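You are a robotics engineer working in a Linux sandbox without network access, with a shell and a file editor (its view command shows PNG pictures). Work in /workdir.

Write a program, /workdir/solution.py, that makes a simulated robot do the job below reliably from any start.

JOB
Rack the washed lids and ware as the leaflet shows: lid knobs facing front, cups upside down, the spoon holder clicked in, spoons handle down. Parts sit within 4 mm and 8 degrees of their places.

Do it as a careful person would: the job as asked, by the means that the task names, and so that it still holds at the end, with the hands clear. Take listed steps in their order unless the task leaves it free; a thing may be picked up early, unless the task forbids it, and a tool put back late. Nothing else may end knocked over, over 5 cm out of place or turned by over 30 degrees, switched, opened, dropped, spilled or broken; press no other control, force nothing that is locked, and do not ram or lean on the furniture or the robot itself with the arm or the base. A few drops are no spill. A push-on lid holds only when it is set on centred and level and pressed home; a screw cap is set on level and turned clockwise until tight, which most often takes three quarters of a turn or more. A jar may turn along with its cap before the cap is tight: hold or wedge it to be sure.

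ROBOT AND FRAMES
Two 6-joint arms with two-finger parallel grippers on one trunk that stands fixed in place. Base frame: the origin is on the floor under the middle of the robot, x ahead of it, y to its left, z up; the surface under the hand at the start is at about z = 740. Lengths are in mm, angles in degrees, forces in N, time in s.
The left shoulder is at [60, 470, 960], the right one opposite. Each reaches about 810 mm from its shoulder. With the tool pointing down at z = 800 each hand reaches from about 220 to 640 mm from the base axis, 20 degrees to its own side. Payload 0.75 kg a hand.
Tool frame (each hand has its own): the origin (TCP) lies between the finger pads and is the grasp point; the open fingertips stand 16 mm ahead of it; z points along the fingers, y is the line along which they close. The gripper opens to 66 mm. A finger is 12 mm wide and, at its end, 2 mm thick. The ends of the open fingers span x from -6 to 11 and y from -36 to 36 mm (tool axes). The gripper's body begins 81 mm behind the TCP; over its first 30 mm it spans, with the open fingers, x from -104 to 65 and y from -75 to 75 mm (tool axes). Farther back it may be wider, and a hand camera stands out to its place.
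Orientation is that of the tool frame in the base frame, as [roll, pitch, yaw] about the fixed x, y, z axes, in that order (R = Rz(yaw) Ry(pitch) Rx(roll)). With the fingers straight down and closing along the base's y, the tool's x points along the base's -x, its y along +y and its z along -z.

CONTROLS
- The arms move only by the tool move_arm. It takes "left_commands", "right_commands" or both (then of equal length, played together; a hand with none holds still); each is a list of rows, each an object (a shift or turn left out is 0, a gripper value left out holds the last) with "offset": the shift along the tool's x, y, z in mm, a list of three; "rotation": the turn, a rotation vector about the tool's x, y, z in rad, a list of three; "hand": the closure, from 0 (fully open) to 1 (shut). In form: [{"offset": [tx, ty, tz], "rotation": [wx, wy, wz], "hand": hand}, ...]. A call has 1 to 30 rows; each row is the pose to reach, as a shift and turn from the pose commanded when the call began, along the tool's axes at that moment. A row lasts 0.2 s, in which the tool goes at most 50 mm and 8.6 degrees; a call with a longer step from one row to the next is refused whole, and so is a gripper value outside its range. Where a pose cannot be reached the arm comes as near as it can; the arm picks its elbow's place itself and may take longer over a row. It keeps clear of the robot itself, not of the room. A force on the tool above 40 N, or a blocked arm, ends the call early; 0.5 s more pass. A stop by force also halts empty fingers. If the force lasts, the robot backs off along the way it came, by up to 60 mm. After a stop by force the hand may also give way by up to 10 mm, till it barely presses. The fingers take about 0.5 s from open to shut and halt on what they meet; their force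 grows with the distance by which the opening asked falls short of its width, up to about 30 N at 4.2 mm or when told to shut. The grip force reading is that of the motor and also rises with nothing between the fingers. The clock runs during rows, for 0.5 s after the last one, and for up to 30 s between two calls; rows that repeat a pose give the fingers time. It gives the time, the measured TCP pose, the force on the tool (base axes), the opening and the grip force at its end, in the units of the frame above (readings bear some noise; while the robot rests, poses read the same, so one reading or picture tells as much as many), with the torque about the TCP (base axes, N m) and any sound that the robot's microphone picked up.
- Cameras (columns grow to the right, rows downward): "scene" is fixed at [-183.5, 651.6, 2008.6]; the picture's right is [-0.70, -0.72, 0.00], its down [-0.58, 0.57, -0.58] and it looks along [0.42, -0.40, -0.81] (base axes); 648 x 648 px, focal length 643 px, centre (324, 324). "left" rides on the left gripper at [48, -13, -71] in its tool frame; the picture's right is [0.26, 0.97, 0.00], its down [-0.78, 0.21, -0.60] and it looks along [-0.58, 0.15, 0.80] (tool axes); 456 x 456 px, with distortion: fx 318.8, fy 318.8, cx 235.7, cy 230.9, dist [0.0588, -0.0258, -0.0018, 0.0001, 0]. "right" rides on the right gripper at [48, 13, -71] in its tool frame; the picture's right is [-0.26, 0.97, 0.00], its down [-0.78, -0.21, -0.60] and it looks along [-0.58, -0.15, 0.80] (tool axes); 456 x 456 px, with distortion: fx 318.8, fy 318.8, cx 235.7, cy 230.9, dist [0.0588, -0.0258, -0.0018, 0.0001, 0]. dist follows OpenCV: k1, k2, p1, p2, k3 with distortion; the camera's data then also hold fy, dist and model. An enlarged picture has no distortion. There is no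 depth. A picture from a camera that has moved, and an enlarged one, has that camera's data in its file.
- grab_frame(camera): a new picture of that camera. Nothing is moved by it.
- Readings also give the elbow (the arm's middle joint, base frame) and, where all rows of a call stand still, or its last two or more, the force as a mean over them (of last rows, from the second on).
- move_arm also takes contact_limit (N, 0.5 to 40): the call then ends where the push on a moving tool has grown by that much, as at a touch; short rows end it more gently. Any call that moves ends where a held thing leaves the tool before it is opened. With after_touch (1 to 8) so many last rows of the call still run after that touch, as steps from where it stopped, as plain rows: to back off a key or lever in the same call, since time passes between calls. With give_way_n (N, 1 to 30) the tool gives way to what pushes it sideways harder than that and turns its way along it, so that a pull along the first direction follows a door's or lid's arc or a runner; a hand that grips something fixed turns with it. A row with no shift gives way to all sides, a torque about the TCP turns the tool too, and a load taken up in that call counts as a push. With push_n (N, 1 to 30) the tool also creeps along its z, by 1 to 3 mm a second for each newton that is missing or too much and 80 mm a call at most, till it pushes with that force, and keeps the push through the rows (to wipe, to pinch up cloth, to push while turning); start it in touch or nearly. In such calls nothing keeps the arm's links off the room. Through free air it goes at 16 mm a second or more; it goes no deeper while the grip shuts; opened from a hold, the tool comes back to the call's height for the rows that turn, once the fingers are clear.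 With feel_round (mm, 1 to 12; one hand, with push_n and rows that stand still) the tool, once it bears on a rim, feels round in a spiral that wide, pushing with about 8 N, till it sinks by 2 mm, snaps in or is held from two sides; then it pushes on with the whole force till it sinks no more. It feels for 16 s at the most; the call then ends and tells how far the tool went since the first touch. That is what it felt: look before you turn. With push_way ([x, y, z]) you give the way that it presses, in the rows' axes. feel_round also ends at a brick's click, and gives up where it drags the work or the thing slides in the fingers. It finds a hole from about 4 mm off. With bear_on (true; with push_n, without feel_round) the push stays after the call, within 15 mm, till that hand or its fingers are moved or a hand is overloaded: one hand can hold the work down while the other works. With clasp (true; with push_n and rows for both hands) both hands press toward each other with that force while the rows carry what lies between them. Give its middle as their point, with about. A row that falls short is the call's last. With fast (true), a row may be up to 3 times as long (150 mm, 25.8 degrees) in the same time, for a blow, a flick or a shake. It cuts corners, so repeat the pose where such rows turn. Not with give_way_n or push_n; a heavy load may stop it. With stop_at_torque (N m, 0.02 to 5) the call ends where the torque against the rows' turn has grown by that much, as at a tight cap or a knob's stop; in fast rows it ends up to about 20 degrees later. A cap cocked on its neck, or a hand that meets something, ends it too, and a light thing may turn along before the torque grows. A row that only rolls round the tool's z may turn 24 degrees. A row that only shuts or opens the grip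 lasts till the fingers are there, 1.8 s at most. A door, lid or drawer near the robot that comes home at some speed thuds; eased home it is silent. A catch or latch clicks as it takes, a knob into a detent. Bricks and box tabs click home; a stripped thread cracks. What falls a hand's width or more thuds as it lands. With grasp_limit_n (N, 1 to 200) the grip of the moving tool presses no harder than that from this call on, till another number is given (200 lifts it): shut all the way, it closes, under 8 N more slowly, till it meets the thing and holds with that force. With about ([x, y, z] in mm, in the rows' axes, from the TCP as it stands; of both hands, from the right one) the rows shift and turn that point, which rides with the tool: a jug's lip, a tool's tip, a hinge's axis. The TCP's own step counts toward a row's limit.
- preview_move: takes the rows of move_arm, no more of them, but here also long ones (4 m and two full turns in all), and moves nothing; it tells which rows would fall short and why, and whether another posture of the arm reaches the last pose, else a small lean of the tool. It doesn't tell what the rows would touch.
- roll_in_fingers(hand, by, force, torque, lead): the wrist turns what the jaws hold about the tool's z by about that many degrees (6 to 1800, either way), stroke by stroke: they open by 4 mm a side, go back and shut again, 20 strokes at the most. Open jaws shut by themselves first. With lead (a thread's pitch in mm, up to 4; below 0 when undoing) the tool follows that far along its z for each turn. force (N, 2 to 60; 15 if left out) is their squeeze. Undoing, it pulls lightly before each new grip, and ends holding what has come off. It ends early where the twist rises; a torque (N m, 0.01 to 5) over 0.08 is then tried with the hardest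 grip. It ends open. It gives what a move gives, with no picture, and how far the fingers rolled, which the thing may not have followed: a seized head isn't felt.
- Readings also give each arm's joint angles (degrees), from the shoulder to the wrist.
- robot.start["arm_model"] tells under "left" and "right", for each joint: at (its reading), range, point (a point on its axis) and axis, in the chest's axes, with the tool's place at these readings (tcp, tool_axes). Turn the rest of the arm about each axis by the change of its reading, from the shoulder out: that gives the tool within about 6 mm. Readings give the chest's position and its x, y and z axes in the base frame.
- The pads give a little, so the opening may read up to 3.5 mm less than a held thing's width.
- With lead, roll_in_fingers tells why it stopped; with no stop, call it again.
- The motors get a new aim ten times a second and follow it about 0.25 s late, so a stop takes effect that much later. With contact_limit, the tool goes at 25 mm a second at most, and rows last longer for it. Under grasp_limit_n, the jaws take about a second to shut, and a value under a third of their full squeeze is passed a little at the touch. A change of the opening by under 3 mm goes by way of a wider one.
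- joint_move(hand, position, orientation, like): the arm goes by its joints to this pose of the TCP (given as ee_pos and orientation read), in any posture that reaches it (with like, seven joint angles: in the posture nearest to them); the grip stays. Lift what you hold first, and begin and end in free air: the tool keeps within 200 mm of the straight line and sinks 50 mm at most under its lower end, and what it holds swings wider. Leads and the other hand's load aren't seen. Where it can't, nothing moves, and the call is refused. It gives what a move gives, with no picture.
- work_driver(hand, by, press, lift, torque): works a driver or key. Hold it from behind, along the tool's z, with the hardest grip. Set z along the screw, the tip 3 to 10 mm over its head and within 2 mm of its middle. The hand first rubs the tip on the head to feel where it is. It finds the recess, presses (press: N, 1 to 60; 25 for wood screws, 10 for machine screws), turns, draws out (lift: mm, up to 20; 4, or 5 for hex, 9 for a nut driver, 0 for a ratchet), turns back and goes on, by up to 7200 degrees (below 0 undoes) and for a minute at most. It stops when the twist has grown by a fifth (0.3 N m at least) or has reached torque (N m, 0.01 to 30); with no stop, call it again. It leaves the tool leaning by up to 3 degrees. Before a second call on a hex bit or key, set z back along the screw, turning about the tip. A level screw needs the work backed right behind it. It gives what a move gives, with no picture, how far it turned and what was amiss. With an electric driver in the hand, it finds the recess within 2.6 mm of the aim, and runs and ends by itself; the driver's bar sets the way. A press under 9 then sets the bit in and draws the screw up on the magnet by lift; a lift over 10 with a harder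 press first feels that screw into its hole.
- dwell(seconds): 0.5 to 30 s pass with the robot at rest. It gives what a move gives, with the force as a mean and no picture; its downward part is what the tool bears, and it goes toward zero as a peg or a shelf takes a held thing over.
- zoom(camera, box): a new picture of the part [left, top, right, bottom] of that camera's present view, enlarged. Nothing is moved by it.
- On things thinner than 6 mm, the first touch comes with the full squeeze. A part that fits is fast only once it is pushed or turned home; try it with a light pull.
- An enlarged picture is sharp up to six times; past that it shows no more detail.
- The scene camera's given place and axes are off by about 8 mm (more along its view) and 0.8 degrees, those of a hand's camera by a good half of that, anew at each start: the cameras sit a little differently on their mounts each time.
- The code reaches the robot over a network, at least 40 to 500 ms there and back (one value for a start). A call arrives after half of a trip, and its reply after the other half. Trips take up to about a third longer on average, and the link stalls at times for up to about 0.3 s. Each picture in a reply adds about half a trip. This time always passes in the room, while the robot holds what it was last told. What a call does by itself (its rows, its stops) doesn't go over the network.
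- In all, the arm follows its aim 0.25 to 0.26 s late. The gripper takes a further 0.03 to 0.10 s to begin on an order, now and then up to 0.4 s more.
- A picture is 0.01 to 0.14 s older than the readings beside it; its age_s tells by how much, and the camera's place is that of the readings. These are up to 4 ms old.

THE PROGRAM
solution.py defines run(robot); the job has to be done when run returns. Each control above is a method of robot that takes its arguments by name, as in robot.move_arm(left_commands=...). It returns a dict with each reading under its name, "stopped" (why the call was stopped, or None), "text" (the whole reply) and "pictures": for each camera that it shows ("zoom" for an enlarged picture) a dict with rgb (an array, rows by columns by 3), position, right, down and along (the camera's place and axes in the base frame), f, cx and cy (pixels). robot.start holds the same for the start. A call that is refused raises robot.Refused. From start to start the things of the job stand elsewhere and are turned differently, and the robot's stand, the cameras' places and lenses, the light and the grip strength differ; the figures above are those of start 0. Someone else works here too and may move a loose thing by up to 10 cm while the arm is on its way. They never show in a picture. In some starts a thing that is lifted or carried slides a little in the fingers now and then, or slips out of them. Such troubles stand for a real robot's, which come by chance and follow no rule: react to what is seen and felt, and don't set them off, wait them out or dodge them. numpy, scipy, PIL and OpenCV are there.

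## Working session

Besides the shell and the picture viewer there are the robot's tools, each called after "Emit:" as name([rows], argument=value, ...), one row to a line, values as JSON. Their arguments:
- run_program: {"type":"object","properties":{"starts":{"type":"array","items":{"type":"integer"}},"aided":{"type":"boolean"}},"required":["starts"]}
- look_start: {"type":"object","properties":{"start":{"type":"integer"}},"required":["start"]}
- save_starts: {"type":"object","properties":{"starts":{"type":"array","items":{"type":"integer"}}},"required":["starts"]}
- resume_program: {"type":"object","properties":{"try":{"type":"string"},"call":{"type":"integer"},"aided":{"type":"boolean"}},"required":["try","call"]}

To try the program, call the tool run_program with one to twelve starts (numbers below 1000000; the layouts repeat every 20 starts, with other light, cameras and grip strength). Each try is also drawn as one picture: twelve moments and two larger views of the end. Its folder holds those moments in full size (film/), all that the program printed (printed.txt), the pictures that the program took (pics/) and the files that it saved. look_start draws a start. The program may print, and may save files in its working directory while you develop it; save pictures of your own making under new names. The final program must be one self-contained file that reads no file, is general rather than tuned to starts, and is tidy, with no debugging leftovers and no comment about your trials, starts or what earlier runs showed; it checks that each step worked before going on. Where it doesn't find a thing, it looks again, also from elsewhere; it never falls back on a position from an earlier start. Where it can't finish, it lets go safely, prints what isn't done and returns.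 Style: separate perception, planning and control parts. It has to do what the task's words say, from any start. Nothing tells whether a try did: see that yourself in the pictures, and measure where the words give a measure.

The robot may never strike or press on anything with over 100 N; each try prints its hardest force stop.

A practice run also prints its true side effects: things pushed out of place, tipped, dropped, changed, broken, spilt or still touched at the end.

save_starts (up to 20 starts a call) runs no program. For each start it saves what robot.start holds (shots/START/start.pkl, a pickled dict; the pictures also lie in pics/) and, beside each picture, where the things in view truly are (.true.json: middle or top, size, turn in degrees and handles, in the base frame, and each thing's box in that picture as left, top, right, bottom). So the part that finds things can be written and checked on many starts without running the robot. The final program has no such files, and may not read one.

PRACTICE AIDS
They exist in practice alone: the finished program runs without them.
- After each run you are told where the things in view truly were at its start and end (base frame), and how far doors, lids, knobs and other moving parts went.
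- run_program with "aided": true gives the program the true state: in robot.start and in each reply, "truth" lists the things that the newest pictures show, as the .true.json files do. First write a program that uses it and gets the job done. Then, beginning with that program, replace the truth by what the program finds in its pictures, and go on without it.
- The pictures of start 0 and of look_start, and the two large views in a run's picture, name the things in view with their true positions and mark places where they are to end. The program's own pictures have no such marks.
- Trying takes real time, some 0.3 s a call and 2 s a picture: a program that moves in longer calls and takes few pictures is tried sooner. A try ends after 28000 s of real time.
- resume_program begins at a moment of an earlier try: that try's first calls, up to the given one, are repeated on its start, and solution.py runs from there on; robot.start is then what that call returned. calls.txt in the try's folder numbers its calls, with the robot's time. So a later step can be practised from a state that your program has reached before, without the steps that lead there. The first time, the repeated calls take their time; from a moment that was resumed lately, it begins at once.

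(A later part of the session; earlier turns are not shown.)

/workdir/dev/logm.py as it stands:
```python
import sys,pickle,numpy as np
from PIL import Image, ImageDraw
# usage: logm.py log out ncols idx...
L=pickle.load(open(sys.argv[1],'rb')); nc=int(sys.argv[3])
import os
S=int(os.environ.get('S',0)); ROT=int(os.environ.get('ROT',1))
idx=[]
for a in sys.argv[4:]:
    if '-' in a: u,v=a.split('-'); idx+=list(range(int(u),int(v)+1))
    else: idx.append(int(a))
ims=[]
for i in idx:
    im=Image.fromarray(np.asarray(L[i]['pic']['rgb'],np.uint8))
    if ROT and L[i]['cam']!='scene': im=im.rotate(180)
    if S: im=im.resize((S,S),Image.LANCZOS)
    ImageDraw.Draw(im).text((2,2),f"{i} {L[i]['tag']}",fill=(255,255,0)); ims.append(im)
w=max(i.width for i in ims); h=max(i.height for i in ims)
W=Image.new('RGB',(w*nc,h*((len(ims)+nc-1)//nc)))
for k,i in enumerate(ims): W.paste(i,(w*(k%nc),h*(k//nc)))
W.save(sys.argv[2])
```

```bash
cd /workdir; cat dev/base1.py; echo ------; cat dev/vlib.py; echo ------; cat dev/rk1.py; echo -----; cat dev/m2.py; echo -----; cat dev/k2.py
```

```text
LOG=[]; MOV=[]
class Arm:
    def __init__(s,robot,side):
        s.robot=robot; s.side=side; s.last=robot.start; s.cmd=pose(s.last,side); s.a=ik(side,s.cmd,joints(s.last,side)); s.prev=s.a
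    def run(s,Ts,hand=None,**kw):
        for k in range(0,len(Ts),30):
            rows=[]
            for T in Ts[k:k+30]:
                x=logT(inv(s.cmd)@T); rows.append(dict(offset=x[:3].tolist(),rotation=x[3:].tolist()))
                if hand is not None: rows[-1]['hand']=hand
            r=s.robot.move_arm(**{s.side+'_commands':rows},**kw); s.cmd=T; s.last=r
            if r['stopped'] or 'out of reach' in r['text']: print('!!',r['text']); s.cmd=pose(r,s.side); break
        s.prev=s.a; s.a=ik(s.side,s.cmd,joints(r,s.side))
        MOV.append(dict(side=s.side,cmd=s.cmd,a=s.a,r={k:v for k,v in r.items() if k not in('pictures','truth')}))
        return r
    def goj(s,a,hand=None,**kw):
        n=1
        while True:
            Ts=[fk(s.side,s.a+(a-s.a)*i/n) for i in range(n+1)]; D=np.array([logT(inv(A)@B) for A,B in zip(Ts,Ts[1:])])
            if np.linalg.norm(D[:,:3],axis=1).max()<40 and np.linalg.norm(D[:,3:],axis=1).max()<.13: break
            n+=1
        return s.run(Ts[1:]+Ts[-1:],hand,**kw)
    def go(s,T,hand=None,**kw):
        a=ik(s.side,T,s.a,1); assert a is not None,T
        return s.goj(a,hand,**kw)
    def lookT(s,target,dist,az,el):
        c=np.array([48,13*SG[s.side],-71.]); al=np.array([-.55,-.15*SG[s.side],.82]); al/=np.linalg.norm(al)
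        R=Rz(az)@Ry(-(54-el))@DOWN
        return HT(R,np.array(target)-R@(c+al*dist))
def snap(robot,arm,tag,box=None):
    cam=arm if isinstance(arm,str) else arm.side
    r=robot.grab_frame(camera=cam) if box is None else robot.zoom(camera=cam,box=box)
    pic=list(r['pictures'].values())[0]
    LOG.append(dict(tag=tag,cam=cam,pic=pic,state=None if isinstance(arm,str) else {k:v for k,v in arm.last.items() if k not in('pictures','truth')},truth=r.get('truth'),nmov=len(MOV)))
    return pic
def proj(pic,P):
    d=np.array(P,float)-pic['position']; z=d@pic['along']
    return np.array([pic['cx']+pic['f']*(d@pic['right'])/z,pic['cy']+pic['f']*(d@pic['down'])/z])
def zoom_at(robot,arm,tag,pic,P,half):
    u=proj(pic,P); n=pic['rgb'].shape[0]
    u=np.clip(u,half,n-half)
    return snap(robot,arm,tag,[int(u[0]-half),int(u[1]-half),int(u[0]+half),int(u[1]+half)])
def dump(): pickle.dump(LOG,open('log.pkl','wb')); pickle.dump(MOV,open('mov.pkl','wb'))
BODY=np.array([[x,y,z] for x in(-104,65) for y in(-75,75) for z in(-81,-130)]+[[0,36,16],[0,-36,16]])
def safe(side,a,rack,zmin=850):
    T=fk(side,a); P=BODY@T[:3,:3].T+T[:3,3]
    return P[:,2].min()>zmin and (P[:,0]<rack[0]+130+(P[:,2]-740)*.25).all()
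def safepath(side,a,b,rack,zmin=850): return all(safe(side,a+(b-a)*t,rack,zmin) for t in np.linspace(0,1,15))
------
import numpy as np, cv2, pickle, json
from scipy.spatial.transform import Rotation as Rot
from scipy.optimize import least_squares
from PIL import Image
np.set_printoptions(precision=2,suppress=True,linewidth=200)
def Rz(a): return Rot.from_euler('z',a,degrees=True).as_matrix()
def HT(R=None,p=(0,0,0)):
    T=np.eye(4); T[:3,3]=p
    if R is not None: T[:3,:3]=R
    return T
def expT(x): return HT(Rot.from_rotvec(x[3:]).as_matrix(),x[:3])
def logT(T): return np.r_[T[:3,3],Rot.from_matrix(T[:3,:3]).as_rotvec()]
def app(T,P): return P@T[:3,:3].T+T[:3,3]
inv=np.linalg.inv
class View:
    def __init__(s,pic):
        s.rgb=np.asarray(pic['rgb'],np.uint8); s.f=pic['f']; s.c=np.array([pic['cx'],pic['cy']])-.5
        s.dist=pic.get('dist'); M=np.c_[pic['right'],pic['down'],pic['along']]
        U,_,V=np.linalg.svd(M); s.T0=HT(U@V,pic['position']); s.T=s.T0.copy()
        s.gray=cv2.GaussianBlur(cv2.cvtColor(s.rgb,cv2.COLOR_RGB2GRAY).astype(np.float32),(0,0),.7); s.n=s.rgb.shape[0]
    def pc(s,Q):
        z=np.maximum(Q[...,2],1e-3); x=Q[...,0]/z; y=Q[...,1]/z
        if s.dist is not None:
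            k1,k2,p1,p2,k3=s.dist; r=np.minimum(x*x+y*y,1.6); g=1+k1*r+k2*r*r
            x,y=x*g+2*p1*x*y+p2*(r+2*x*x),y*g+p1*(r+2*y*y)+2*p2*x*y
        return np.stack([x,y],-1)*s.f+s.c
    def proj(s,P,T=None): return s.pc(app(inv(s.T if T is None else T),P))
    def ray(s,u):
        u=np.atleast_2d(np.array(u,float)); x=(u-s.c)/s.f
        for _ in range(8): x=x-(s.pc(np.c_[x,np.ones(len(x))])-u)/s.f
        d=np.c_[x,np.ones(len(x))]@s.T[:3,:3].T
        return d/np.linalg.norm(d,axis=1,keepdims=True)
    def hit(s,u,z):
        d=s.ray(u); o=s.T[:3,3]; return o+d*((z-o[2])/d[:,2])[:,None]
def loadpic(path):
    d=json.load(open(path+'.json')); d['rgb']=np.array(Image.open(path+'.png').convert('RGB')); return d
def ray_boxes(o,P,boxes,eps=1.0):
    d=P-o; L=np.linalg.norm(d,axis=1); d=d/L[:,None]; d=np.where(abs(d)<1e-9,1e-9,d)
    a=(boxes[None,:,0]-o)/d[:,None]; b=(boxes[None,:,1]-o)/d[:,None]
    t0=np.minimum(a,b).max(2); t1=np.maximum(a,b).min(2)
    return ((t0<t1)&(t0<L[:,None]-eps)&(t1>0)).any(1)
def ray_caps(o,P,caps,eps=1.0):
    d=P-o; L=np.linalg.norm(d,axis=1); d=d/L[:,None]
    A=caps[:,:3]-o; e=caps[:,3:6]-caps[:,:3]; r=caps[:,6]
    de=d@e.T; dA=d@A.T; ee=(e*e).sum(1); Ae=(A*e).sum(1)
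    t=np.clip((dA*de-Ae)/np.maximum(ee-de*de,1e-6),0,1); s=dA+t*de
    d2=(A*A).sum(1)+2*t*Ae+t*t*ee-s*s
    return ((d2<(r*.97)**2)&(s<L[:,None]-eps)&(s>0)).any(1)
def search(img,u,n,rng,pol):
    """strongest intensity step along the normals; pol=+1: brighter behind (inside), 0 any"""
    k=np.arange(-rng-1,rng+1.01,.5,dtype=np.float32)
    X=(u[:,None,:]+k[None,:,None]*n[:,None,:]).astype(np.float32)
    pr=cv2.remap(img,X[...,0],X[...,1],cv2.INTER_LINEAR,borderMode=cv2.BORDER_REPLICATE)
    g=(pr[:,:-2]-pr[:,2:]); g=np.where(pol[:,None]==0,abs(g),g*pol[:,None]); k=k[1:-1]
    pk=(g[:,1:-1]>=g[:,:-2])&(g[:,1:-1]>g[:,2:])
    sc=np.where(pk,g[:,1:-1]*np.exp(-.5*(k[1:-1]/(rng*.7))**2),0)
    j=sc.argmax(1)+1; i=np.arange(len(u)); a,b,c=g[i,j-1],g[i,j],g[i,j+1]
    off=k[j]+.25*(a-c)/np.minimum(a-2*b+c,-1e-6)
    return off,np.where(sc.max(1)>0,b,0)
def overlay(v,pts,scale=2,cols=None,rot=False):
    im=cv2.resize(v.rgb,None,fx=scale,fy=scale,interpolation=cv2.INTER_CUBIC)
    for i,u in enumerate(pts):
        if abs(u).max()<5000: cv2.circle(im,tuple(np.round(((u+.5)*scale-.5)*16).astype(int)),12,(255,0,0) if cols is None else tuple(int(c) for c in cols[i]),-1,cv2.LINE_AA,4)
    return im[::-1,::-1].copy() if rot else im
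def tile(ims,nc,out):
    h=max(i.shape[0] for i in ims); w=max(i.shape[1] for i in ims)
    W=np.zeros((h*((len(ims)+nc-1)//nc),w*nc,3),np.uint8)
    for k,i in enumerate(ims): W[h*(k//nc):h*(k//nc)+i.shape[0],w*(k%nc):w*(k%nc)+i.shape[1]]=i
    Image.fromarray(W).save(out)
------
from vlib import *
PAR=dict(vc=90.,hf=6.,tb=5.,rp=3.2,dr=36.,tr=4.,hr=20.,r0=-105.,r1=130.,
 ptx=48.,ptx2=-31.,pty=-50.,pty2=-137.,psx=-101.,psy=-55.,psy2=-142.,
 th=72.,tf=18.,ts=13.,tk=8.,sh=32.,sf=18.,ss=14.,sk=8.,rw=2.7,
 hx=119.,hy=-102.,ha=74.,hb=18.,hw=3.,hh=15.,hl=22.,rimx=146.,rimy=186.,rimz=31.,rimr=3.)
for i,(u,w,h,b) in enumerate(zip([126,97,58,38,-3,-24,-68,-89],[78,78,76,76,65,65,53,53],[93,93,90,90,70,70,55,55],[28]*8)):
    PAR[f'u{i}']=float(u)
    if i%2==0: PAR[f'w{i//2}']=float(w); PAR[f'h{i//2}']=float(h); PAR[f'b{i//2}']=float(b)
def build(p):
    B=[];C=[];tops=[]
    for i in range(8):
        u,w,h,b=p[f'u{i}'],p[f'w{i//2}'],p[f'h{i//2}'],p[f'b{i//2}']
        B.append([[u-p['tb']/2,p['vc']-w,p['hf']],[u+p['tb']/2,p['vc']+w,b]])
        for s in(-1,1): C.append([u,p['vc']+s*w,p['hf'],u,p['vc']+s*w,h-2,p['rp'],12]); tops.append([u,p['vc']+s*w,h,p['rp']])
    for s in(-1,1): B.append([[p['r0'],p['vc']+s*p['dr']-p['tr']/2,p['hf']],[p['r1'],p['vc']+s*p['dr']+p['tr']/2,p['hr']]])
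    for s in(-1,1):
        y0,y1=sorted([p['hy']+s*p['ha'],p['hy']+s*(p['ha']+p['hw'])])
        B.append([[p['hx']-p['hb']-p['hw'],y0,p['hf']],[p['hx']+p['hb']+p['hw'],y1,p['hh']]])
        y0,y1=sorted([p['hy']+s*(p['ha']+p['hw']),p['hy']+s*(p['ha']-p['hl'])])
        for t in(-1,1):
            x0,x1=sorted([p['hx']+t*p['hb'],p['hx']+t*(p['hb']+p['hw'])]); B.append([[x0,y0,p['hf']],[x1,y1,p['hh']]])
    for (x,y,k) in [(p['ptx'],p['pty'],'t'),(p['ptx'],p['pty2'],'t'),(p['ptx2'],p['pty2'],'t'),(p['psx'],p['psy'],'s'),(p['psx'],p['psy2'],'s')]:
        h,f,s,kk=p[k+'h'],p[k+'f'],p[k+'s'],p[k+'k']
        for dx,dy in((1,0),(0,1),(-1,0),(0,-1)):
            C.append([x+dx*f,y+dy*f,p['hf'],x+dx*s,y+dy*s,h-kk,p['rw'],10 if k=='t' else 4])
        for dx,dy in((1,0),(0,1)): C.append([x-dx*7,y-dy*7,h,x+dx*7,y+dy*7,h,p['rw'],4])
    return np.array(B),np.array(C),np.array(tops)
NB=[24]*8+[36]*2+[8,5,5]*2
def edges(p,o):
    B,C,tops=build(p); P=[];N=[];T=[]
    for b,n in zip(B,NB):
        ax=int(np.argmax(b[1,:2]-b[0,:2])); t=(np.arange(n)+.5)/n
        for s in(0,1):
            q=np.tile(b[1],(n,1)); q[:,ax]=b[0,ax]+t*(b[1,ax]-b[0,ax]); q[:,1-ax]=b[s,1-ax]
            P.append(q); N.append(np.tile(np.eye(3)[1-ax]*(2*s-1),(n,1))); T.append(np.tile(np.eye(3)[ax],(n,1)))
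        if n!=24:
          for s in(0,1):
            q=b[1].copy(); q[ax]=b[s,ax]; q[1-ax]=b[:,1-ax].mean(); P.append([q]); N.append([np.eye(3)[ax]*(2*s-1)]); T.append([np.eye(3)[1-ax]])
    for c in C:
        n=int(c[7]); t=(np.arange(n)+.5)/n*.9+.1; q=c[:3]+t[:,None]*(c[3:6]-c[:3]); e=c[3:6]-c[:3]; e=e/np.linalg.norm(e)
        m=np.cross(e,q-o); m/=np.linalg.norm(m,axis=1,keepdims=True)
        for s in(-1,1): P.append(q+s*m*c[6]); N.append(s*m); T.append(np.tile(e,(n,1)))
    a=np.arange(8)*np.pi/4; m=np.c_[np.cos(a),np.sin(a),0*a]
    for t in tops: P.append(t[:3]+m*t[3]); N.append(m); T.append(np.c_[-m[:,1],m[:,0],m[:,2]])
    return np.vstack(P),np.vstack(N),np.vstack(T),B,C
def visible(v,p):
    o=v.T[:3,3]; P,N,T,B,C=edges(p,o)
    Q=P+N*.4+[0,0,.2]
    ok=~ray_boxes(o,Q,B,0)&~ray_caps(o,Q,C,2)
    u=v.proj(P); t=v.proj(P+T*.1)-u; n=np.c_[t[:,1],-t[:,0]]; ln=np.linalg.norm(n,axis=1); n/=ln[:,None]+1e-9
    n*=np.sign(((v.proj(P+N*.1)-u)*n).sum(1))[:,None]
    ok&=(u>3).all(1)&(u<v.n-4).all(1)&(app(inv(v.T),P)[:,2]>30)
    return P,u,n,ok
def coarse(v,p):
    P,u,n,ok=visible(v,p); g=np.log(v.gray+20); gx=cv2.Sobel(g,cv2.CV_32F,1,0); gy=cv2.Sobel(g,cv2.CV_32F,0,1)
    sg=v.f/318.8; gx=cv2.GaussianBlur(gx,(0,0),1.*sg); gy=cv2.GaussianBlur(gy,(0,0),1.*sg)
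    best=(-1e9,); m=int(45*sg); T0=v.T.copy()
    for roll in np.arange(-4,4.1,2):
      for dz in(-8,0,8):
        T=T0@expT([0,0,dz,0,0,np.radians(roll)]); uu=np.round(v.proj(P[ok],T)).astype(int).clip(0,v.n-1); sc=0
        for k,G in enumerate((gx,gy)):
            K=np.zeros_like(g); np.add.at(K,(uu[:,1],uu[:,0]),-n[ok,k]); sc=sc+cv2.matchTemplate(cv2.copyMakeBorder(G,m,m,m,m,cv2.BORDER_CONSTANT,0),K,cv2.TM_CCORR)
        j,i=np.unravel_index(sc.argmax(),sc.shape)
        if sc[j,i]>best[0]: best=(sc[j,i],T@expT([0,0,0,(j-m)/v.f,-(i-m)/v.f,0]))
    v.T=best[1]
def match(v,p,rng):
    P,u,n,ok=visible(v,p); i=np.where(ok)[0]
    off,g=search(v.gray,u[i],n[i],rng,np.ones(len(i))); k=g>5
    return i[k],u[i[k]]+n[i[k]]*off[k,None],n[i[k]]
def fitpose(v,p,rngs):
    for rng in rngs:
        i,q,n=match(v,p,rng); P=edges(p,v.T[:3,3])[0][i]; T=v.T
        f=lambda x:np.r_[((v.proj(P,T@expT(x))-q)*n).sum(1),x[:3]/5,x[3:]*50]
        r=least_squares(f,np.zeros(6),loss='cauchy',f_scale=max(.5,rng/4),x_scale=[1,1,1,.003,.003,.003],max_nfev=8); v.T=T@expT(r.x)
    return len(i),np.median(abs(r.fun))
def ba(V,p,keys,rng):
    M=[match(v,p,rng) for v in V]; x0=np.array([p[k] for k in keys]); nk=len(keys)
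    for it in range(3):
        H=np.zeros((nk+6*len(V),)*2); g=np.zeros(len(H)); rs=[]
        for a,(v,(i,q,n)) in enumerate(zip(V,M)):
            o=v.T[:3,3]; P=edges(p,o)[0][i]; res=lambda P,T:((v.proj(P,T)-q)*n).sum(1); r=res(P,v.T)
            J=[(res(edges({**p,k:p[k]+.01},o)[0][i],v.T)-r)/.01 for k in keys]+[(res(P,v.T@expT(np.eye(6)[k]*1e-4))-r)/1e-4 for k in range(6)]
            J=np.array(J).T; w=1/(1+(r/max(.4,rng/5))**2); ix=np.r_[np.arange(nk),nk+6*a+np.arange(6)]
            H[np.ix_(ix,ix)]+=J.T@(J*w[:,None]); g[ix]+=J.T@(w*r); rs.append(np.median(abs(r)))
        H+=np.diag(np.r_[np.ones(nk)*.5,np.tile([.05]*3+[100]*3,len(V))]); dx=-np.linalg.solve(H,g)
        for k,d in zip(keys,dx): p[k]+=d
        for a,v in enumerate(V): v.T=v.T@expT(dx[nk+6*a:nk+6*a+6])
    return np.array(rs)
if __name__=='__main__':
    L=pickle.load(open('/workdir/runs/004_start0/log.pkl','rb')); Tr=HT(Rz(1),[464,62,740]); p=dict(PAR)
    idx=[7,9,11,13,19,35,37,39,41,43,45]; V=[]
    for i in idx:
        v=View(L[i]['pic']); v.T=inv(Tr)@v.T0; v.idx=i; coarse(v,p); print(i,fitpose(v,p,[5,4,3])); V.append(v)
    ims=[]
    for v in V: P,u,n,ok=visible(v,p); ims.append(overlay(v,u[ok],1,rot=True))
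    tile(ims,4,'/tmp/a.png'); pickle.dump((V,p),open('rk1.pkl','wb'))
-----
from k1 import *
CAL,_,_=pickle.load(open('cal.pkl','rb'))
def tool(st,s,T,near):
    c=CAL[st][s]; return CAL[st]['true']@inv(CAL[st]['rack'])@c['B']@fk(s,ik(s,T,near,-5)+c['o'])
def calview(l,st=0):
    v=View(l['pic']); s=l['cam']; c=CAL[st][s]; v.tool=tool(st,s,v.T0@inv(c['X0']),joints(l['state'],s)); v.T=v.tool@c['X']; return v
if __name__=='__main__':
    ns={}; exec(open('src/10_geometry.py').read()+open('src/20_robot.py').read(),ns)
    a=np.array([20,10,70,30,60,-40.]); print(abs(ns['shift'](60,-470,960)@ns['tool_pose'](a)-fk('right',a)).max(), ns['solve_joints'](ns['tool_pose'](a)), ns['gravity_torques'](a)-torques('right',a))
    L=pickle.load(open('/workdir/runs/006_start0/log.pkl','rb')); ims=[]
    for i in(30,33,35,37,39,42):
        v=calview(L[i+1]); o=L[i]['other']; T=tool(0,'right',pose(o,'right'),joints(o,'right'))
        B=np.vstack([ns['finger_balls'](o['right_width']),ns['hand_balls']('right')]); P=app(T,B[:,:3]); u=v.proj(P); z=app(inv(v.T),P)[:,2]
        im=cv2.resize((255*(v.rgb/255.)**.6).astype(np.uint8),None,fx=1.4,fy=1.4)
        for q,r in zip(u,B[:,3]*v.f/z): cv2.circle(im,tuple(np.round(q*1.4*16).astype(int)),int(r*1.4*16),(255,0,0),1,cv2.LINE_AA,4)
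        ims.append(im[::-1,::-1]); print(o['right_width'])
    tile(ims,3,'/tmp/a.png')
-----
from k1 import *
import sys
rows,X0=pickle.load(open('k1.pkl','rb')); sts=sorted({r['st'] for r in rows})
def mk(mode):
    names={}; 
    def add(n,k,sig): names[n]=(sum(v[1] for v in names.values()),k,np.broadcast_to(sig,(k,)))
    add('scale',1,.05); add('off',3,10)
    if 'c' in mode: add('c',6,[1e-6,1,1,3,3,3])
    if 'b' in mode: add('b',6,[1e-6,1e-6,1e-6,1,1,1])
    if 'h' in mode: add('h',6,1)
    if 'l' in mode: add('l',6,1)
    for st in sts:
        add(f'rack{st}',3,[.3,.3,.3] if 'r' not in mode else [10,10,1])
        for s in('left','right'):
            add(f'o{st}{s}',6,3); add(f'x{st}{s}',6,[5,5,5,.5,.5,.5])
            if 'C' in mode: add(f'c{st}{s}',6,[1e-6,.2,.2,1,1,1])
            if 'S' in mode: add(f'S{st}{s}',6,[3,3,3,.3,.3,1e-4])
            if 'G' in mode: add(f'G{st}{s}',6,.01)
    return names
def resid(x,names,mode):
    g=lambda n:x[names[n][0]:names[n][0]+names[n][1]] if n in names else np.zeros(6); out=[]
    for r in rows:
        st,s=r['st'],r['s']; k=g(f'rack{st}'); T=r['T'].copy(); T[:3,3]=T[:3,3]*(1+g('scale'))+g('off')
        T=r['Tr']@HT(Rz(k[2]),[k[0],k[1],0])@T
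        a=r['a']+g(f'o{st}{s}')+(g('c')+g(f'c{st}{s}'))*r['tau']+g('b')*np.tanh(r['tau']/.03)+g('h')*np.sign(r['d'])+g('l')*(r['a']-r['cmd'])+g(f'G{st}{s}')*r['a']
        B=HT(None,shoulder(s)); B=B@expT(g(f'S{st}{s}')*[1,1,1,.01745,.01745,.01745])@inv(B)
        C=B@fk(s,a)@expT(g(f'x{st}{s}')*[1,1,1,.01745,.01745,.01745])@X0[s]
        e=T@inv(X0[s]); C=C@inv(X0[s])
        out.append(np.r_[e[:3,3]-C[:3,3],np.degrees(Rot.from_matrix(e[:3,:3]@C[:3,:3].T).as_rotvec())])
    return np.array(out)
for mode in sys.argv[1:]:
    names=mk(mode); sig=np.concatenate([v[2] for v in names.values()]); W=np.array([.5]*3+[.1]*3)
    f=lambda y:np.r_[(resid(y*sig,names,mode)/W).ravel(),y]
    y=np.zeros(len(sig))
    for it in range(7):
        r=f(y)
        if it<2: J=np.array([(f(y+np.eye(len(y))[i]*1e-3)-r)/1e-3 for i in range(len(y))]).T
        e=np.linalg.norm(r[:6*len(rows)].reshape(-1,6),axis=1); w=np.r_[np.repeat(1/np.sqrt(1+(e/2)**2),6),np.ones(len(y))]
        y=y-np.linalg.lstsq(J*w[:,None],r*w,rcond=None)[0]
    x=y*sig; R=resid(x,names,mode); e=np.linalg.norm(R/W,axis=1); print('==',mode,R[e<5].std(0),np.median(e),(e>=5).sum(),len(e))
    for n,(i,k,_) in names.items():
        if mode==sys.argv[-1] or not n[-1] in 't025': print(n,x[i:i+k]*(100 if n=='scale' else 1),end='; ' if n[0]!='x' else '\n')
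    print()
```

```bash
cd /workdir; cat dev/k1.py; cat dev/kin.py; cat solution.py | tail -60; python3 dev/logm.py runs/004_start0/log.pkl /tmp/a.png 3 1 2 3 4 5 6
```

```text
from rk1 import *
from kin import *
D,p=pickle.load(open('rk3.pkl','rb'))
X0={}
for s in('left','right'):
    Xs=[inv(pose(v.state,s))@v.T0 for st in D for v in D[st][1] if v.cam==s]
    m=Xs[0]@expT(np.mean([logT(inv(Xs[0])@x) for x in Xs],0)); X0[s]=m
    print(s,np.round(m,4).tolist(),np.std([logT(inv(m)@x) for x in Xs],0)*[1,1,1,57,57,57])
MASS=[(1,.79,(20,0,260)),(2,.32,(105,0,0)),(3,.41,(51,0,0)),(4,.115,(47,0,10)),(5,.42,(60,0,20)),(5,.17,(80,0,0))]
def torques(s,a):
    F=frames(s,a); ax=[F[i][:3,k] for i,k in enumerate((2,1,1,0,1,0))]; t=np.zeros(6)
    for j,m,c in MASS:
        P=app(F[j],np.array(c,float))
        for i in range(j+1): t[i]+=np.cross((P-F[i][:3,3])/1000,[0,0,-9.81*m])@ax[i]
    return t
def jac(s,a):
    T=fk(s,a); return np.array([logT(inv(T)@fk(s,a+np.eye(6)[i]*.01))/.01 for i in range(6)]).T
if __name__=='__main__':
  rows=[]
  for st in D:
    MOV=pickle.load(open(f'/workdir/runs/005_start{st}/mov.pkl','rb'))
    for v in D[st][1]:
        if v.cam=='scene' or v.q[1]>.45: continue
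        s=v.cam; a=ik(s,v.T0@inv(X0[s]),joints(v.state,s)); m=MOV[v.nmov-1]
        prev=[x for x in MOV[:v.nmov-1] if x['side']==s][-1]
        rows.append(dict(st=st,s=s,a=a,T=v.T,tau=torques(s,a),cmd=m['a'],d=m['a']-prev['a'],Tr=D[st][0],ft=v.state[s+'_ft_force']))
  pickle.dump((rows,X0),open('k1.pkl','wb'))
  for r in rows[:28]:
    at=ik(r['s'],r['Tr']@expT([-3,0,0,0,0,0])@r['T']@inv(X0[r['s']]),r['a'],-5)
    print(r['a'].round(0),'err',None if at is None else at-r['a'],'tau',r['tau'][1:5],'lag',r['a']-r['cmd'],np.sign(r['d']).astype(int))
import numpy as np, math, time, pickle
from scipy.spatial.transform import Rotation as Rot
def HT(R=None,p=(0,0,0)):
    T=np.eye(4); T[:3,3]=p
    if R is not None: T[:3,:3]=R
    return T
def Rx(a): c,s=math.cos(math.radians(a)),math.sin(math.radians(a)); return np.array([[1,0,0],[0,c,-s],[0,s,c]])
def Ry(a): c,s=math.cos(math.radians(a)),math.sin(math.radians(a)); return np.array([[c,0,s],[0,1,0],[-s,0,c]])
def Rz(a): c,s=math.cos(math.radians(a)),math.sin(math.radians(a)); return np.array([[c,-s,0],[s,c,0],[0,0,1]])
def expT(x): return HT(Rot.from_rotvec(x[3:]).as_matrix(),x[:3])
def logT(T): return np.r_[T[:3,3],Rot.from_matrix(T[:3,:3]).as_rotvec()]
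inv=np.linalg.inv
DOWN=np.diag([-1.,1,-1]); TOOL=np.array([[0,0,1.],[0,1,0],[-1,0,0]])
LO=np.array([-175,-104,2,-175,-105,-175.]); HI=np.array([175,70,178,175,126,175.])
SG={'left':-1,'right':1}; OFF=59.55
def shoulder(side): return np.array([60,-470.*SG[side],960])
def frames(side,a):
    F=[HT(Rz(a[0]),shoulder(side))]
    for R,p in((Ry(a[1]),(0,0,0)),(Ry(a[2]-90),(OFF,0,300)),(Rx(a[3]),(200,0,0)),(Ry(a[4]),(100,0,0)),(Rx(a[5]),(70,0,0)),(TOOL,(130,0,0))): F.append(F[-1]@HT(R,p))
    return F
def fk(side,a): return frames(side,a)[-1]
def iks(side,T):
    w=T[:3,3]-200*T[:3,2]-shoulder(side); r=math.hypot(w[0],w[1]); d=math.hypot(r,w[2]); U=math.hypot(OFF,300)
    if not 30<d<U+300-.01: return []
    a0=math.degrees(math.atan2(w[1],w[0])); b=math.degrees(math.atan2(OFF,300))
    a1=90-math.degrees(math.atan2(w[2],r)+math.acos((U*U+d*d-9e4)/(2*U*d)))-b
    a2=180-math.degrees(math.acos((U*U+9e4-d*d)/(600*U)))+b
    M=(Rz(a0)@Ry(a1+a2-90)).T@T[:3,:3]@TOOL.T; out=[]
    for s in(1,-1):
        out.append(np.array([a0,a1,a2,*np.degrees([math.atan2(s*M[1,0],-s*M[2,0]),s*math.acos(np.clip(M[0,0],-1,1)),math.atan2(s*M[0,1],s*M[0,2])])]))
    return out
def ik(side,T,near,margin=0):
    S=[a for a in iks(side,T) if (a>LO+margin).all() and (a<HI-margin).all()]
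    return min(S,key=lambda a:abs(a-near).sum()) if S else None
def joints(r,side):
    q=r[side+'_joint angles']; s=SG[side]; return np.array([s*q[0],q[1],q[3],s*q[4],q[5],s*q[6]])
def pose(r,side): return HT(Rot.from_euler('xyz',r[side+'_orientation'],degrees=True).as_matrix(),r[side+'_ee_pos'])
    r=robot.grab_frame(camera=cam) if box is None else robot.zoom(camera=cam,box=box)
    pic=list(r['pictures'].values())[0]
    LOG.append(dict(tag=tag,cam=cam,pic=pic,state=None if isinstance(arm,str) else {k:v for k,v in arm.last.items() if k not in('pictures','truth')},truth=r.get('truth'),nmov=len(MOV)))
    return pic
def proj(pic,P):
    d=np.array(P,float)-pic['position']; z=d@pic['along']
    return np.array([pic['cx']+pic['f']*(d@pic['right'])/z,pic['cy']+pic['f']*(d@pic['down'])/z])
def zoom_at(robot,arm,tag,pic,P,half):
    u=proj(pic,P); n=pic['rgb'].shape[0]
    u=np.clip(u,half,n-half)
    return snap(robot,arm,tag,[int(u[0]-half),int(u[1]-half),int(u[0]+half),int(u[1]+half)])
def dump(): pickle.dump(LOG,open('log.pkl','wb')); pickle.dump(MOV,open('mov.pkl','wb'))
BODY=np.array([[x,y,z] for x in(-104,65) for y in(-75,75) for z in(-81,-130)]+[[0,36,16],[0,-36,16]])
def safe(side,a,rack,zmin=850):
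    T=fk(side,a); P=BODY@T[:3,:3].T+T[:3,3]
    return P[:,2].min()>zmin and (P[:,0]<rack[0]+130+(P[:,2]-740)*.25).all()
def safepath(side,a,b,rack,zmin=850): return all(safe(side,a+(b-a)*t,rack,zmin) for t in np.linspace(0,1,15))
def run(robot):
    th={t['name']:t for t in robot.start['truth']}; rack=np.array(th['draining rack']['centre'])
    A={s:Arm(robot,s) for s in('left','right')}; park={s:np.array([-35.*SG[s],-35,110,0,95,0]) for s in A}
    for s in A: A[s].goj(park[s])
    R=A['right']; L=A['left']
    rng=np.random.default_rng(1)
    # friction
    for T in (HT(Rz(20)@Ry(-30)@DOWN,[560,-150,930]),HT(Rz(0)@DOWN,[330,-400,930])):
        R.go(T); a0=R.a.copy(); MOV[-1]['tag']='f0'
        for k in range(3): r=robot.dwell(seconds=.5); MOV.append(dict(side='right',cmd=R.cmd,a=R.a,r={k:v for k,v in r.items() if k not in('pictures','truth')},tag='dwell'))
        for t in [.3,.6,.9,1.2,1.5,1.8,2.1,2.4,2.7,3,2.7,2.4,2.1,1.8,1.5,1.2,.9,.6,.3,0,-.3,-.6,-.9,1.5,3,0,-3,0]:
            R.run([fk('right',a0+t*np.array([1,1,-1,1,1,1]))]); MOV[-1]['tag']='f1'
        for k in range(25):
            R.goj(a0+rng.normal(size=6)*1.2); MOV[-1]['tag']='f2'
    R.goj(park['right'])
    def view(arm,tg,d,az,el,tag,half,zmin=790):
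        a=ik(arm.side,arm.lookT(tg,d,az,el),arm.a,2)
        if a is None or fk(arm.side,a)[2,3]<zmin: print('skip',tag,d,az,el); return
        T=fk(arm.side,a); up=T.copy(); up[2,3]+=40
        if not safepath(arm.side,arm.a,a,np.array([700,0,0]),815): print('unsafe',tag,d,az,el); return
        arm.goj(a); p=snap(robot,arm,tag); zoom_at(robot,arm,tag+'z',p,tg,half)
    H=np.array(th['spoon holder']['centre'])
    for d,az,el in[(230,0,60),(220,-40,45),(230,40,45),(260,75,40),(260,-70,40),(200,0,85)]: view(R,H,d,az,el,'holder',110,840)
    R.goj(park['right'])
    R.go(HT(DOWN,[H[0]-25,H[1],880])); p=snap(robot,R,'holder_top'); zoom_at(robot,R,'holder_top',p,H+[-50,0,33],70)
    R.go(HT(Ry(25)@DOWN,[H[0]-90,H[1]+10,870])); p=snap(robot,R,'holder_top'); zoom_at(robot,R,'holder_top',p,H+[-50,0,33],70)
    R.goj(park['right'])
    S=np.array([t['centre'] for t in robot.start['truth'] if t['name']=='dessert spoon']); S=S[S[:,0].argmin()]
    for d,az,el in[(230,0,80),(260,0,25),(240,80,45),(230,30,55)]: view(R,S+[10,-10,0],d,az,el,'spoon',120,815)
    B=[t['centre'] for t in robot.start['truth'] if t['name']=='chutney bowl']
    for d,az,el in[(220,0,70),(260,0,30)]: view(R,B[0],d,az,el,'bowl',70,815)
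    P=np.array(th['side plate']['centre'])
    for d,az,el in[(300,15,65),(330,20,25)]: view(R,P,d,az,el,'plate',130,830)
    R.goj(park['right'])
    # gripper seen by the other hand
    G=np.array([400,0,1000.])
    R.go(HT(DOWN,[380,-80,1000]))
    L.go(HT(Rz(-80)@Ry(-50)@DOWN,[340,230,1010]))
    for yaw,hand in((0,0),(90,0),(45,0),(90,1),(0,1),(170,.5)):
        R.go(HT(Rz(yaw)@DOWN,[380,-80,1000]),hand); R.run([R.cmd]*3,hand)
        p=snap(robot,L,'grip'); LOG[-1]['other']={k:v for k,v in R.last.items() if k not in('pictures','truth')}; zoom_at(robot,L,'gripz',p,[380,-80,1050],90)
        if yaw in(0,170): snap(robot,R,'own')
    dump()
```

View /workdir/start0/pics/000_scene.png

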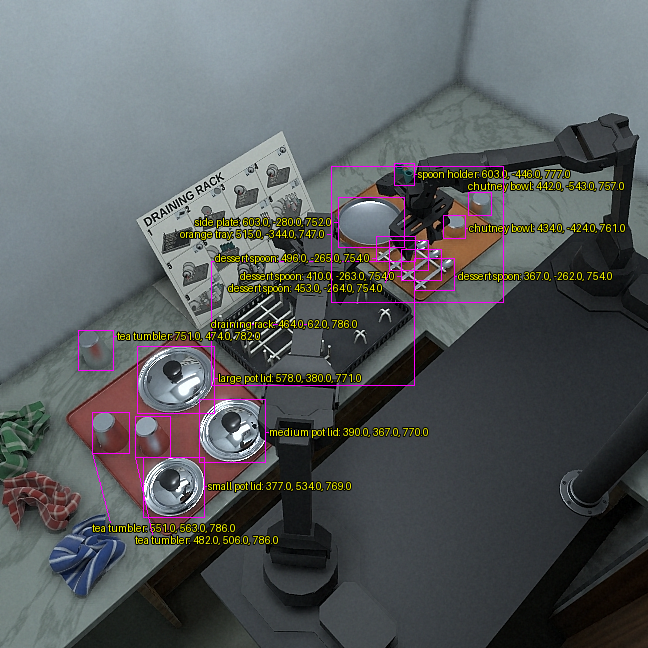

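View /tmp/a.png

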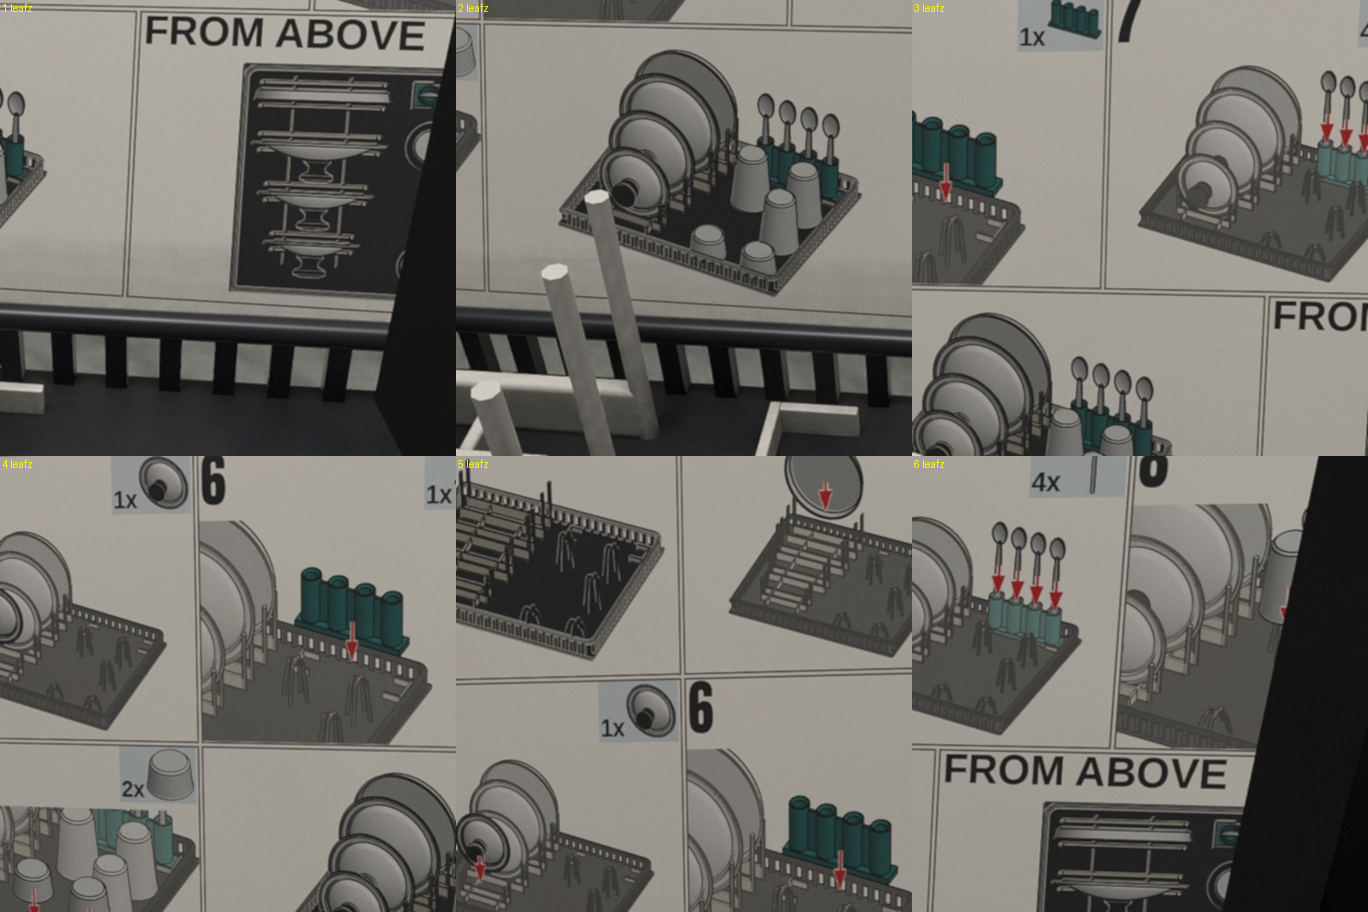

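```bash
cd /workdir; python3 dev/logm.py runs/004_start0/log.pkl /tmp/a.png 4 47 48 49 50 51 52 53 54 25 26 28 30; python3 dev/logm.py runs/006_start0/log.pkl /tmp/b.png 4 1 3 5 7 11 13 15 17 19 23 25 29; python3 - <<'E'
import json
for t in json.load(open('/workdir/shots/0/pics/000_scene.true.json')) if False else []: print(t)
import glob; print(glob.glob('/workdir/shots/0/**',recursive=True))
E
```

```text
['/workdir/shots/0/', '/workdir/shots/0/start.pkl', '/workdir/shots/0/pics', '/workdir/shots/0/pics/000_scene.png', '/workdir/shots/0/pics/000_left.json', '/workdir/shots/0/pics/000_left.png', '/workdir/shots/0/pics/000_scene.json', '/workdir/shots/0/pics/000_scene.true.json', '/workdir/shots/0/pics/000_right.true.json', '/workdir/shots/0/pics/000_right.png', '/workdir/shots/0/pics/000_left.true.json', '/workdir/shots/0/pics/000_right.json']
```

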